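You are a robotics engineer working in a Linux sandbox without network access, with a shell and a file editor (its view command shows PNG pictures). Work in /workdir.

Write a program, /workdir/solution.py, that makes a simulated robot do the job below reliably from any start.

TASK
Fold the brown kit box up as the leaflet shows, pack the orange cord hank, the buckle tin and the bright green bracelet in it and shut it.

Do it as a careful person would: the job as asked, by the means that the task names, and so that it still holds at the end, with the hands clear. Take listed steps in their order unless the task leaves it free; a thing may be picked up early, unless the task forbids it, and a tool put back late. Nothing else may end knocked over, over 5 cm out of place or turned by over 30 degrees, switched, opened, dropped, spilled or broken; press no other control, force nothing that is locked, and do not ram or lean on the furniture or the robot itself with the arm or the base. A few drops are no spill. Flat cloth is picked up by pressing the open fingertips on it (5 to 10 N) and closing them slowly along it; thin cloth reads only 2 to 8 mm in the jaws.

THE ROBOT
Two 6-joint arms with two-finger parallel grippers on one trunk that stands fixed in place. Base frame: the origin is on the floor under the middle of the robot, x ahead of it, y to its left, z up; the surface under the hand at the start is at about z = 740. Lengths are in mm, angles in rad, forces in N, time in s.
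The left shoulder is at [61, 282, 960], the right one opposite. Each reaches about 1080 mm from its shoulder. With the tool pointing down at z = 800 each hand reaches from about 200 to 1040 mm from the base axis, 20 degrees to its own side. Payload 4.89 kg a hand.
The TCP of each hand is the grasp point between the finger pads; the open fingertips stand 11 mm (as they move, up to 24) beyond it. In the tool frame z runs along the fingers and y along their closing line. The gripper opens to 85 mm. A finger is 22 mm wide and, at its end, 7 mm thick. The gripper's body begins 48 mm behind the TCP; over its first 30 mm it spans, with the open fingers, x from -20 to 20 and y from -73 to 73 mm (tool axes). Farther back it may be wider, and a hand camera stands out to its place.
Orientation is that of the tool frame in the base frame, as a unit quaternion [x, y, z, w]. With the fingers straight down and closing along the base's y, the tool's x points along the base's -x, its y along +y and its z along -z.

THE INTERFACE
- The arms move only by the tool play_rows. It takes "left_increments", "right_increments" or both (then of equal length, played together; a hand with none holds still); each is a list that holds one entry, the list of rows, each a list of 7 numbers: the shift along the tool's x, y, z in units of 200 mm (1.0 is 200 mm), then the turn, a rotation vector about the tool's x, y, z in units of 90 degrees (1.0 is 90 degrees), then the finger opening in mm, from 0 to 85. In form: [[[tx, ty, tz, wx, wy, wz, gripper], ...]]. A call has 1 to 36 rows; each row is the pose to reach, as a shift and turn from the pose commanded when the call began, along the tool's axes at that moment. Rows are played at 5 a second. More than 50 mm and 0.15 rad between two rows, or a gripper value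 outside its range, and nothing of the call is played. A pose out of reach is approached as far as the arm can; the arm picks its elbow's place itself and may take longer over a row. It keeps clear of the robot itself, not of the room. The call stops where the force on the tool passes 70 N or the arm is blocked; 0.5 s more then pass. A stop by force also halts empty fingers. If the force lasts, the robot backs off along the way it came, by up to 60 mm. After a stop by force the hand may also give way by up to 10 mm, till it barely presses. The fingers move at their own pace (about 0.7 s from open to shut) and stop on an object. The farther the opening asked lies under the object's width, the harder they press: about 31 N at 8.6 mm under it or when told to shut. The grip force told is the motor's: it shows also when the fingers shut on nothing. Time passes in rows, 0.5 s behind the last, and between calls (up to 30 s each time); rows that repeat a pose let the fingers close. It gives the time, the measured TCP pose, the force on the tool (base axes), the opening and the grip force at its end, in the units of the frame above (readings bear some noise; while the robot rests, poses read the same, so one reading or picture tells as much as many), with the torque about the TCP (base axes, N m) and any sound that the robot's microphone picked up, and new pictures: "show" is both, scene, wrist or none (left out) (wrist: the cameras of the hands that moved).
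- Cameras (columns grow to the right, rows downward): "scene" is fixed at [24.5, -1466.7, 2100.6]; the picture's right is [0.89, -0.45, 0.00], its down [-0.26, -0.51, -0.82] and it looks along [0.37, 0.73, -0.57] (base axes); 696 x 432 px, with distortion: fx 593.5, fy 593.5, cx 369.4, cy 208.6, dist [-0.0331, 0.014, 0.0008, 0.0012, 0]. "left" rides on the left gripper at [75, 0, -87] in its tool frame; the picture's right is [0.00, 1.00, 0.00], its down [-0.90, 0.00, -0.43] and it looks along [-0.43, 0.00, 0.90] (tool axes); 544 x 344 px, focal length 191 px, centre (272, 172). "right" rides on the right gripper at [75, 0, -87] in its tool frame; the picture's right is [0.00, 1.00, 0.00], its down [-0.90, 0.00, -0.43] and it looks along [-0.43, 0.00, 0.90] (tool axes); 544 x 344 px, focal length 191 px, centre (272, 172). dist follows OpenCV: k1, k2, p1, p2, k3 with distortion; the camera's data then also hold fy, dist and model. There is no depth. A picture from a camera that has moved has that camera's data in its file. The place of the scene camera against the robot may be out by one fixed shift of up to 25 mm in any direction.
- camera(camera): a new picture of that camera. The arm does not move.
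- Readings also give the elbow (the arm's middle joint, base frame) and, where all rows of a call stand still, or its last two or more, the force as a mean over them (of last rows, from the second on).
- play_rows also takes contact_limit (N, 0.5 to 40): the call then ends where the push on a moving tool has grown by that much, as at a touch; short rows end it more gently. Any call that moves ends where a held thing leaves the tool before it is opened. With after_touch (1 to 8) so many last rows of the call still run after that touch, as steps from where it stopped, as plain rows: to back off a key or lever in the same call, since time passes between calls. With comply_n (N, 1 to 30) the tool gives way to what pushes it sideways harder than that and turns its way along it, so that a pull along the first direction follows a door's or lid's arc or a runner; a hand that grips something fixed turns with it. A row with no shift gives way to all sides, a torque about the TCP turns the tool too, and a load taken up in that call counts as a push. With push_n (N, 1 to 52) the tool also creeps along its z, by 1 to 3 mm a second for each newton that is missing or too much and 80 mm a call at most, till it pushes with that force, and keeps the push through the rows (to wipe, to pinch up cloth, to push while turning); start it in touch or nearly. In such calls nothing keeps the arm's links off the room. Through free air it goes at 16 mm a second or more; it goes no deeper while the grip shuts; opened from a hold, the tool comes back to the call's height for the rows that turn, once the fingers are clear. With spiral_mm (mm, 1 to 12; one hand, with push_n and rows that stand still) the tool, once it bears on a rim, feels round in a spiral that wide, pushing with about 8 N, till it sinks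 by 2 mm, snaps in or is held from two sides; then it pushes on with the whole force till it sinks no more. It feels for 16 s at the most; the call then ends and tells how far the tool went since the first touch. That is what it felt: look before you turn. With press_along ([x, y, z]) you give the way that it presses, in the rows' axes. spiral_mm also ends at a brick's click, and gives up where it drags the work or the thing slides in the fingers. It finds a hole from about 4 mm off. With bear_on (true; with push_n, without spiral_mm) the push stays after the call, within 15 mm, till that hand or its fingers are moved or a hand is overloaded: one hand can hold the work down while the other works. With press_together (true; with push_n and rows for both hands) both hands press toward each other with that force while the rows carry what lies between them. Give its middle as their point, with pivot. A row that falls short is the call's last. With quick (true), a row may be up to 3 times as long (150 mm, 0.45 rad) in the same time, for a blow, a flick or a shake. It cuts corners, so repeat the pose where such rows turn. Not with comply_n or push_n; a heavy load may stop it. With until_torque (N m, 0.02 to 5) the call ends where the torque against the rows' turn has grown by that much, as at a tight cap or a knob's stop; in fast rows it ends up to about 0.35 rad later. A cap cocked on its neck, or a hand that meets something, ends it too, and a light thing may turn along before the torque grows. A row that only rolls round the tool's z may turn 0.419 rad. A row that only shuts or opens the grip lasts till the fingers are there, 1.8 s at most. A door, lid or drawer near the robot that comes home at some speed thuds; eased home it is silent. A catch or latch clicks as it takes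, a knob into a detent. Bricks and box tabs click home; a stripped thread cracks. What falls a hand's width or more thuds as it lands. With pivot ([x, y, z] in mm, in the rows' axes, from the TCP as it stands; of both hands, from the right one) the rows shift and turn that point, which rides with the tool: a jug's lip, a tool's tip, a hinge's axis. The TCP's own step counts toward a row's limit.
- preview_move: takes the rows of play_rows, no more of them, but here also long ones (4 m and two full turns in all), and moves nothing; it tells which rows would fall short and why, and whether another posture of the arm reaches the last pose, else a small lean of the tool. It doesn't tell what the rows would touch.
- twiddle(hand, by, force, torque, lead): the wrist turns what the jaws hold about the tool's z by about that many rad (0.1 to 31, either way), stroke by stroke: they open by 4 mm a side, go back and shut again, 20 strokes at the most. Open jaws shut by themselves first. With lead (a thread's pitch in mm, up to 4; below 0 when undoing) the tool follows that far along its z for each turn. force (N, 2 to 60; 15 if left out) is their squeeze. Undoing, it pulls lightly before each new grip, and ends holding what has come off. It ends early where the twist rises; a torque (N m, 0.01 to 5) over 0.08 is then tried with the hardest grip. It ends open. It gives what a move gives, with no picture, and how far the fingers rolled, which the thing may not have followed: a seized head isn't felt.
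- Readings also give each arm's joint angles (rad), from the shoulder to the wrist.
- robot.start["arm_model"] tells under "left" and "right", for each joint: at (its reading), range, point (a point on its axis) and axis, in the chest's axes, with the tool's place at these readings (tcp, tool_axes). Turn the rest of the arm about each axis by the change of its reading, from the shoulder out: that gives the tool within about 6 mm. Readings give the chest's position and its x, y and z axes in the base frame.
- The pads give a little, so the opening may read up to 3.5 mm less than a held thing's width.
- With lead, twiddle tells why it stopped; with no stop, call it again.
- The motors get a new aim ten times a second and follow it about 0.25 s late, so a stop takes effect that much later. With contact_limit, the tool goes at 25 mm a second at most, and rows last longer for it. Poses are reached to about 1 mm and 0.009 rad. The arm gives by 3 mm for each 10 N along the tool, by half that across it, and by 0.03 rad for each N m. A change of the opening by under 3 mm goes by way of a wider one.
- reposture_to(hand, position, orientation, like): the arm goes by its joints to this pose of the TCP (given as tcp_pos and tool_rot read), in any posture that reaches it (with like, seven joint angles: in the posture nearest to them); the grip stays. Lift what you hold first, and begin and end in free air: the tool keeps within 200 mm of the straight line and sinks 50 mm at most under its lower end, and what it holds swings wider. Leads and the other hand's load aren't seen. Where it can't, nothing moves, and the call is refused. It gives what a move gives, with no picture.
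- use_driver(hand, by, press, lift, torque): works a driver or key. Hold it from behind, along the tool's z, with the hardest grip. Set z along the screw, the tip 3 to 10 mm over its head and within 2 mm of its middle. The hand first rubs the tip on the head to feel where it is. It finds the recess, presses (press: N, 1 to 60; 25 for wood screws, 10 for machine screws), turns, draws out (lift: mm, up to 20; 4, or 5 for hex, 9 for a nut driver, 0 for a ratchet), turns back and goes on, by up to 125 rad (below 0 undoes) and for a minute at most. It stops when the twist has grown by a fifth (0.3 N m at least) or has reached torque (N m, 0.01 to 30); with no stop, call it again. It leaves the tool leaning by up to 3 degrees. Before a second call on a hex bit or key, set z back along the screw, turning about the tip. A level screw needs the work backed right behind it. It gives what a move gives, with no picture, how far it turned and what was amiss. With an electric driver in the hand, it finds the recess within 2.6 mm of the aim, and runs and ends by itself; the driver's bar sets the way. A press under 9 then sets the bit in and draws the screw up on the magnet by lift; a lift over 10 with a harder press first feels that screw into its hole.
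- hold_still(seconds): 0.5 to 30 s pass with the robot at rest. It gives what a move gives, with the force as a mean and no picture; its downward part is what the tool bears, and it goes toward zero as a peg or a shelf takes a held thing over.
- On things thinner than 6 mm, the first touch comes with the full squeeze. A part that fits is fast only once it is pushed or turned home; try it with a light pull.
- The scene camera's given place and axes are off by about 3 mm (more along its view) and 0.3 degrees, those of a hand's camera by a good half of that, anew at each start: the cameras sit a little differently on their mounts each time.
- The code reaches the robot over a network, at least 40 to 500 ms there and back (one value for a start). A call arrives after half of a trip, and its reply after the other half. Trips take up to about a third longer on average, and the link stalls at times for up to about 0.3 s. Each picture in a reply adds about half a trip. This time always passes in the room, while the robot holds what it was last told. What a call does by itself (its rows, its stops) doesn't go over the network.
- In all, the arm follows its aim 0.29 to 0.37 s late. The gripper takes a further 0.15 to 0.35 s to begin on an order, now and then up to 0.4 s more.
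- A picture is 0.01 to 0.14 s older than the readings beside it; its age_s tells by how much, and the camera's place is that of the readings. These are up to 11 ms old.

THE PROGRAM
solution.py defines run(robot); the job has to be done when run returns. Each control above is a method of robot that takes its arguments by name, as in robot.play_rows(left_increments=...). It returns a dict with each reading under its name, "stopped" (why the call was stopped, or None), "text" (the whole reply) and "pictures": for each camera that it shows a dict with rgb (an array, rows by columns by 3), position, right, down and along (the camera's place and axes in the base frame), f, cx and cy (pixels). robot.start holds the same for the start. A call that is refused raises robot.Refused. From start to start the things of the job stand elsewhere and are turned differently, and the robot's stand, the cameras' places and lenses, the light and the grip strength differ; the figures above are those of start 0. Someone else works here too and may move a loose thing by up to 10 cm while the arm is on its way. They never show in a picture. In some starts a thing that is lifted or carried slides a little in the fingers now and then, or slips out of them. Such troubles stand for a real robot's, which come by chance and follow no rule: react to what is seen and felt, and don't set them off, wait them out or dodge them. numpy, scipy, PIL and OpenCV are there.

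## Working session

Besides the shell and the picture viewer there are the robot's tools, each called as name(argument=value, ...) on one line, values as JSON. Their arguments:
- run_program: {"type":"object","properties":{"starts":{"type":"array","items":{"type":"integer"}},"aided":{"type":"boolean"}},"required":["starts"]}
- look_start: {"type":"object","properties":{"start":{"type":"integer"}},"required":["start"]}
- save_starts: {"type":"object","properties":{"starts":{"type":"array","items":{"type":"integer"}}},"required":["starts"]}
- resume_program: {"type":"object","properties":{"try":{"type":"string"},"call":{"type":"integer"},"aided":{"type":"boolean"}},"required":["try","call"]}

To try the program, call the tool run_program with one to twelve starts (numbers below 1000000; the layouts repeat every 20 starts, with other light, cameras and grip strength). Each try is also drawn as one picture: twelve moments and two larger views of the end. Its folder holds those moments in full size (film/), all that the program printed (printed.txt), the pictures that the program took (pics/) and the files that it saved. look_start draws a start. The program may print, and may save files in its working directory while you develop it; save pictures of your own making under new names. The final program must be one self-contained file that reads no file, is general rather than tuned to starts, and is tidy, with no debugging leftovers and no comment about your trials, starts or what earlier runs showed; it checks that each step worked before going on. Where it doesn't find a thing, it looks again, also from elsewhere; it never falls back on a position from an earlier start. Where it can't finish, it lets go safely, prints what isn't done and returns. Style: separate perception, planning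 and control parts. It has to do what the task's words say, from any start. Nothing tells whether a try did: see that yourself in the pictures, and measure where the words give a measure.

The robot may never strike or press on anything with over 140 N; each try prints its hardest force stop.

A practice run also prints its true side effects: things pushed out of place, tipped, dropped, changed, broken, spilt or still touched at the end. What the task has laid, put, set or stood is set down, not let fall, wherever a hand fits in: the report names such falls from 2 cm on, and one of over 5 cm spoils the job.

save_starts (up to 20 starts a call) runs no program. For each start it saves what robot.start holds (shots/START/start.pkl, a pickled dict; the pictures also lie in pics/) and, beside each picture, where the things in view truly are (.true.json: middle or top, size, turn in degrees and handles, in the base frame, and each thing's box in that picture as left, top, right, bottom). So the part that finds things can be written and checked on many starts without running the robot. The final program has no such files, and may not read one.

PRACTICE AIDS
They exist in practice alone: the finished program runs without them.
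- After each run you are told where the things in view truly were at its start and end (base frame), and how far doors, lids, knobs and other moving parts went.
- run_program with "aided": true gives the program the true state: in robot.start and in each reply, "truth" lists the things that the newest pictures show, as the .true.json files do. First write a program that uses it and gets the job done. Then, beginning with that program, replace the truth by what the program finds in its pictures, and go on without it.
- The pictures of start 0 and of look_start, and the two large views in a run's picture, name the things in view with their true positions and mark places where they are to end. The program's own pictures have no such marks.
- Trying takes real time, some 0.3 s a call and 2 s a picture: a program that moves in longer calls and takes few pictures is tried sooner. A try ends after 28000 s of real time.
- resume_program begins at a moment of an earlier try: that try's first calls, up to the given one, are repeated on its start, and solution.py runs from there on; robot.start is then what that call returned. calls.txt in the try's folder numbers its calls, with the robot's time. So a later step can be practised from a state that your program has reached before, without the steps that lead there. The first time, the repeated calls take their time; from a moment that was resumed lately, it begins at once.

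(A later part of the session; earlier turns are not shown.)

```bash
cd /workdir; sed -n 205,275p runs/081_start140/calls.txt | cut -c1-120 | paste - - - ; ls runs/081_start140/pics/*.png | xargs -n1 basename | tr '\n' ' '; echo; ls runs/081_start140/film
python3 - <<'E'
from PIL import Image, ImageDraw
import glob,os
fs=[f for f in sorted(glob.glob('runs/081_start140/pics/*.png')) if 225<=int(os.path.basename(f)[:3])<=312]
print(len(fs))
W,H=408,258
cols=4
rows=(len(fs)+cols-1)//cols
im=Image.new('RGB',(W*cols,H*rows))
for i,f in enumerate(fs):
    a=Image.open(f).convert('RGB').resize((W,H))
    ImageDraw.Draw(a).text((4,4),os.path.basename(f),fill=(255,0,0))
    im.paste(a,((i%cols)*W,(i//cols)*H))
im.save('tmp/check140.png')
E
```

```text
205 522.5 s play_rows	206 526.5 s play_rows	207 534.5 s play_rows
208 538.3 s play_rows	209 544.1 s play_rows	210 547.7 s play_rows
211 547.9 s camera	212 548.2 s camera	213 553.0 s play_rows
214 554.1 s play_rows	215 558.1 s play_rows	216 558.4 s camera
217 560.8 s play_rows	218 563.8 s play_rows	219 566.2 s play_rows
220 567.9 s play_rows	221 569.7 s play_rows	222 571.9 s play_rows
223 573.4 s hold_still	224 574.6 s play_rows	225 576.8 s play_rows
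226 578.6 s play_rows	227 581.2 s play_rows	228 581.4 s camera
229 583.8 s play_rows	230 584.0 s camera	231 585.6 s play_rows
232 588.6 s play_rows	233 590.8 s play_rows	234 591.0 s camera
235 598.2 s play_rows	236 599.7 s hold_still	237 601.0 s play_rows
238 602.6 s hold_still	239 604.2 s play_rows	240 607.1 s play_rows
241 607.3 s camera	242 611.0 s play_rows	243 611.2 s camera
244 611.6 s camera	245 615.8 s play_rows	246 616.8 s play_rows
247 617.0 s camera	248 618.5 s play_rows	249 621.5 s play_rows
250 624.0 s play_rows	251 624.2 s camera	252 630.3 s play_rows
253 632.5 s play_rows	254 634.8 s play_rows	255 636.3 s hold_still
256 637.5 s play_rows	257 639.8 s play_rows	258 641.6 s play_rows
259 644.2 s play_rows	260 644.5 s camera	261 647.8 s play_rows
262 649.0 s play_rows	263 649.2 s camera	264 649.5 s camera
265 653.3 s play_rows	266 654.4 s play_rows	267 654.6 s camera
268 656.1 s play_rows	269 659.1 s play_rows	270 661.5 s play_rows
271 661.8 s camera	272 667.5 s play_rows	273 669.7 s play_rows
274 672.1 s play_rows	275 673.6 s hold_still	
000_left.png 000_right.png 000_scene.png 004_left.png 005_right.png 008_left.png 010_left.png 014_left.png 015_right.png 019_right.png 029_left.png 030_right.png 033_right.png 041_left.png 042_right.png 046_left.png 047_right.png 049_left.png 050_right.png 053_left.png 054_right.png 058_left.png 059_right.png 065_left.png 083_left.png 102_left.png 108_right.png 118_right.png 122_left.png 123_right.png 127_right.png 135_left.png 145_left.png 147_right.png 178_right.png 179_right.png 182_left.png 183_right.png 189_left.png 201_left.png 215_left.png 227_left.png 230_left.png 231_right.png 236_left.png 252_left.png 254_right.png 258_left.png 271_left.png 273_left.png 277_right.png 284_left.png 287_left.png 288_right.png 291_left.png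 295_right.png 305_left.png 308_left.png 309_right.png 312_right.png 316_left.png 326_right.png 329_left.png 330_right.png 333_right.png 337_left.png 347_right.png 349_left.png 350_right.png 352_right.png 358_left.png 359_right.png 364_left.png 385_right.png 394_left.png 395_right.png 407_left.png 408_right.png 
00_0s.png
01_31s.png
02_69s.png
03_102s.png
04_149s.png
05_190s.png
06_283s.png
07_354s.png
08_492s.png
09_611s.png
10_796s.png
11_867s.png
19
```

View /workdir/tmp/check140.png

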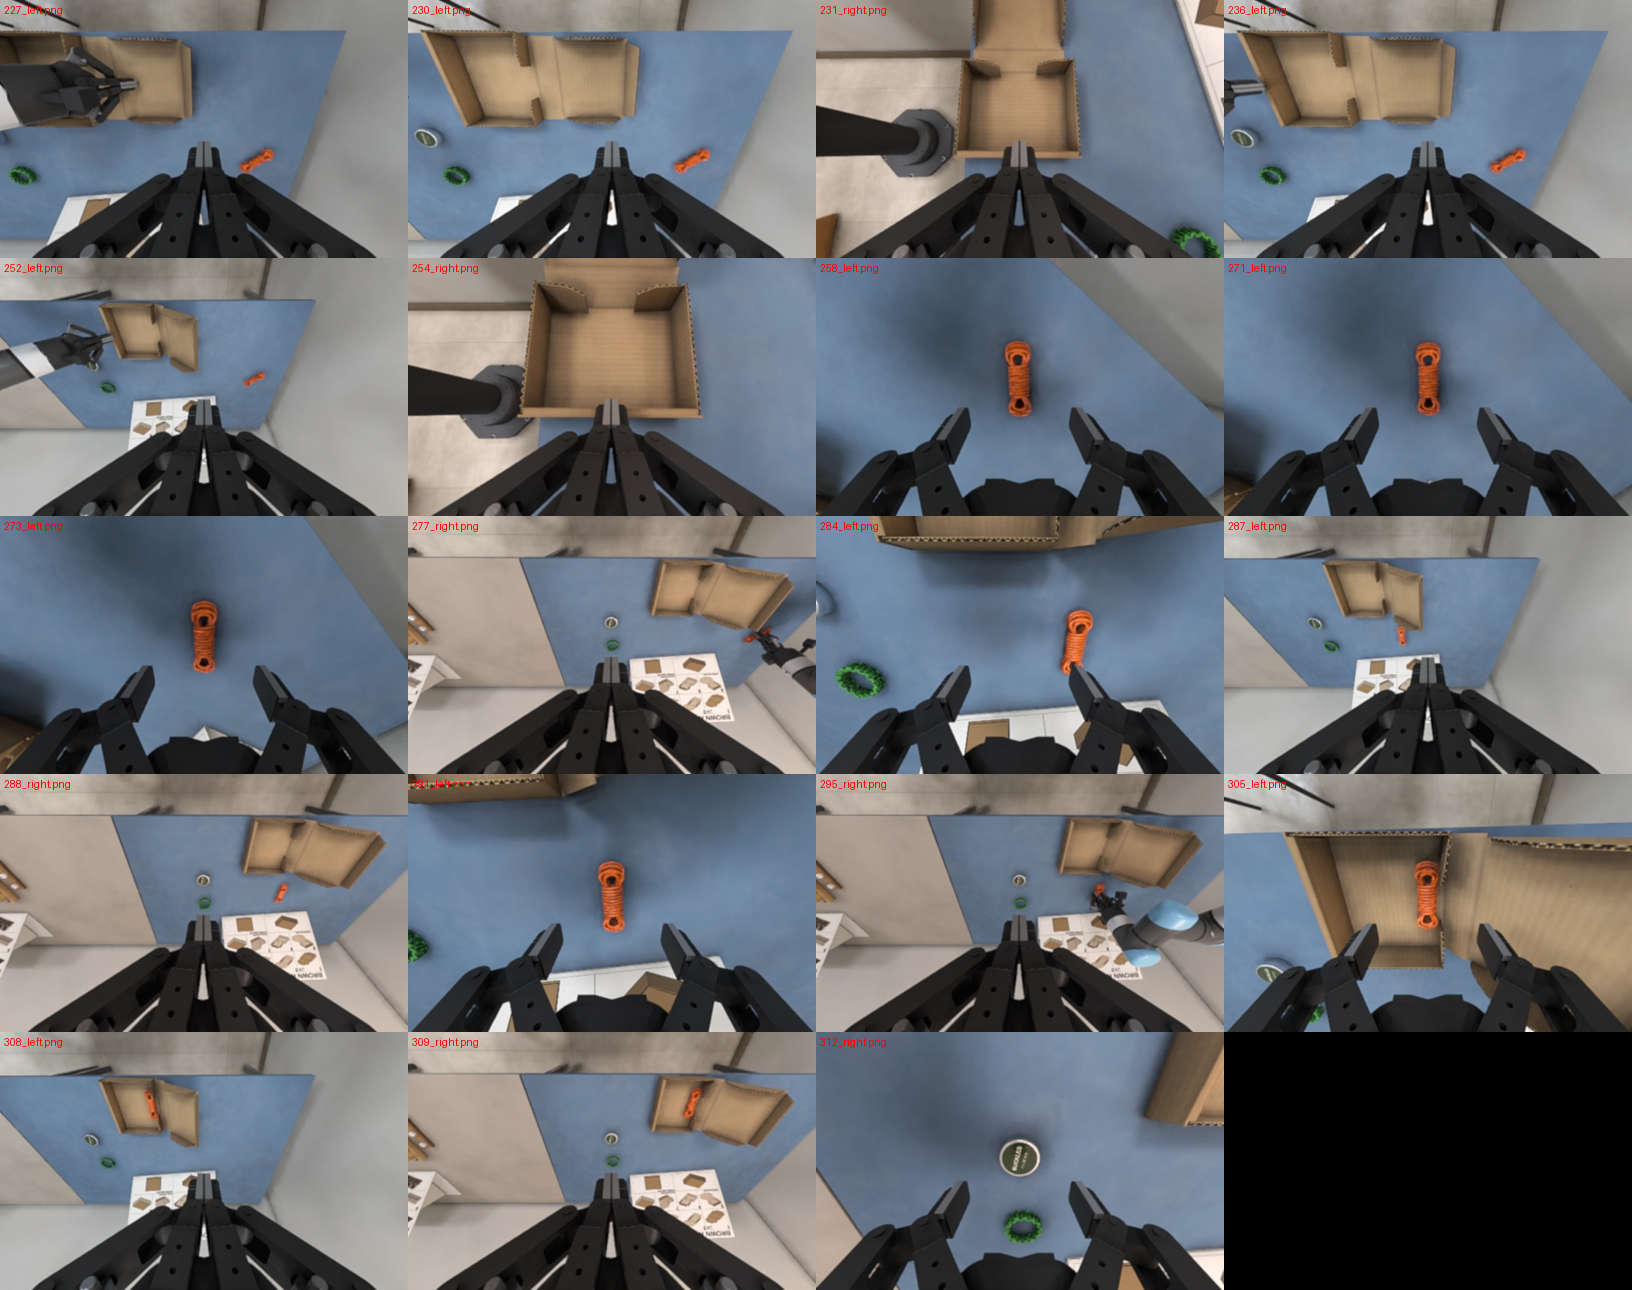

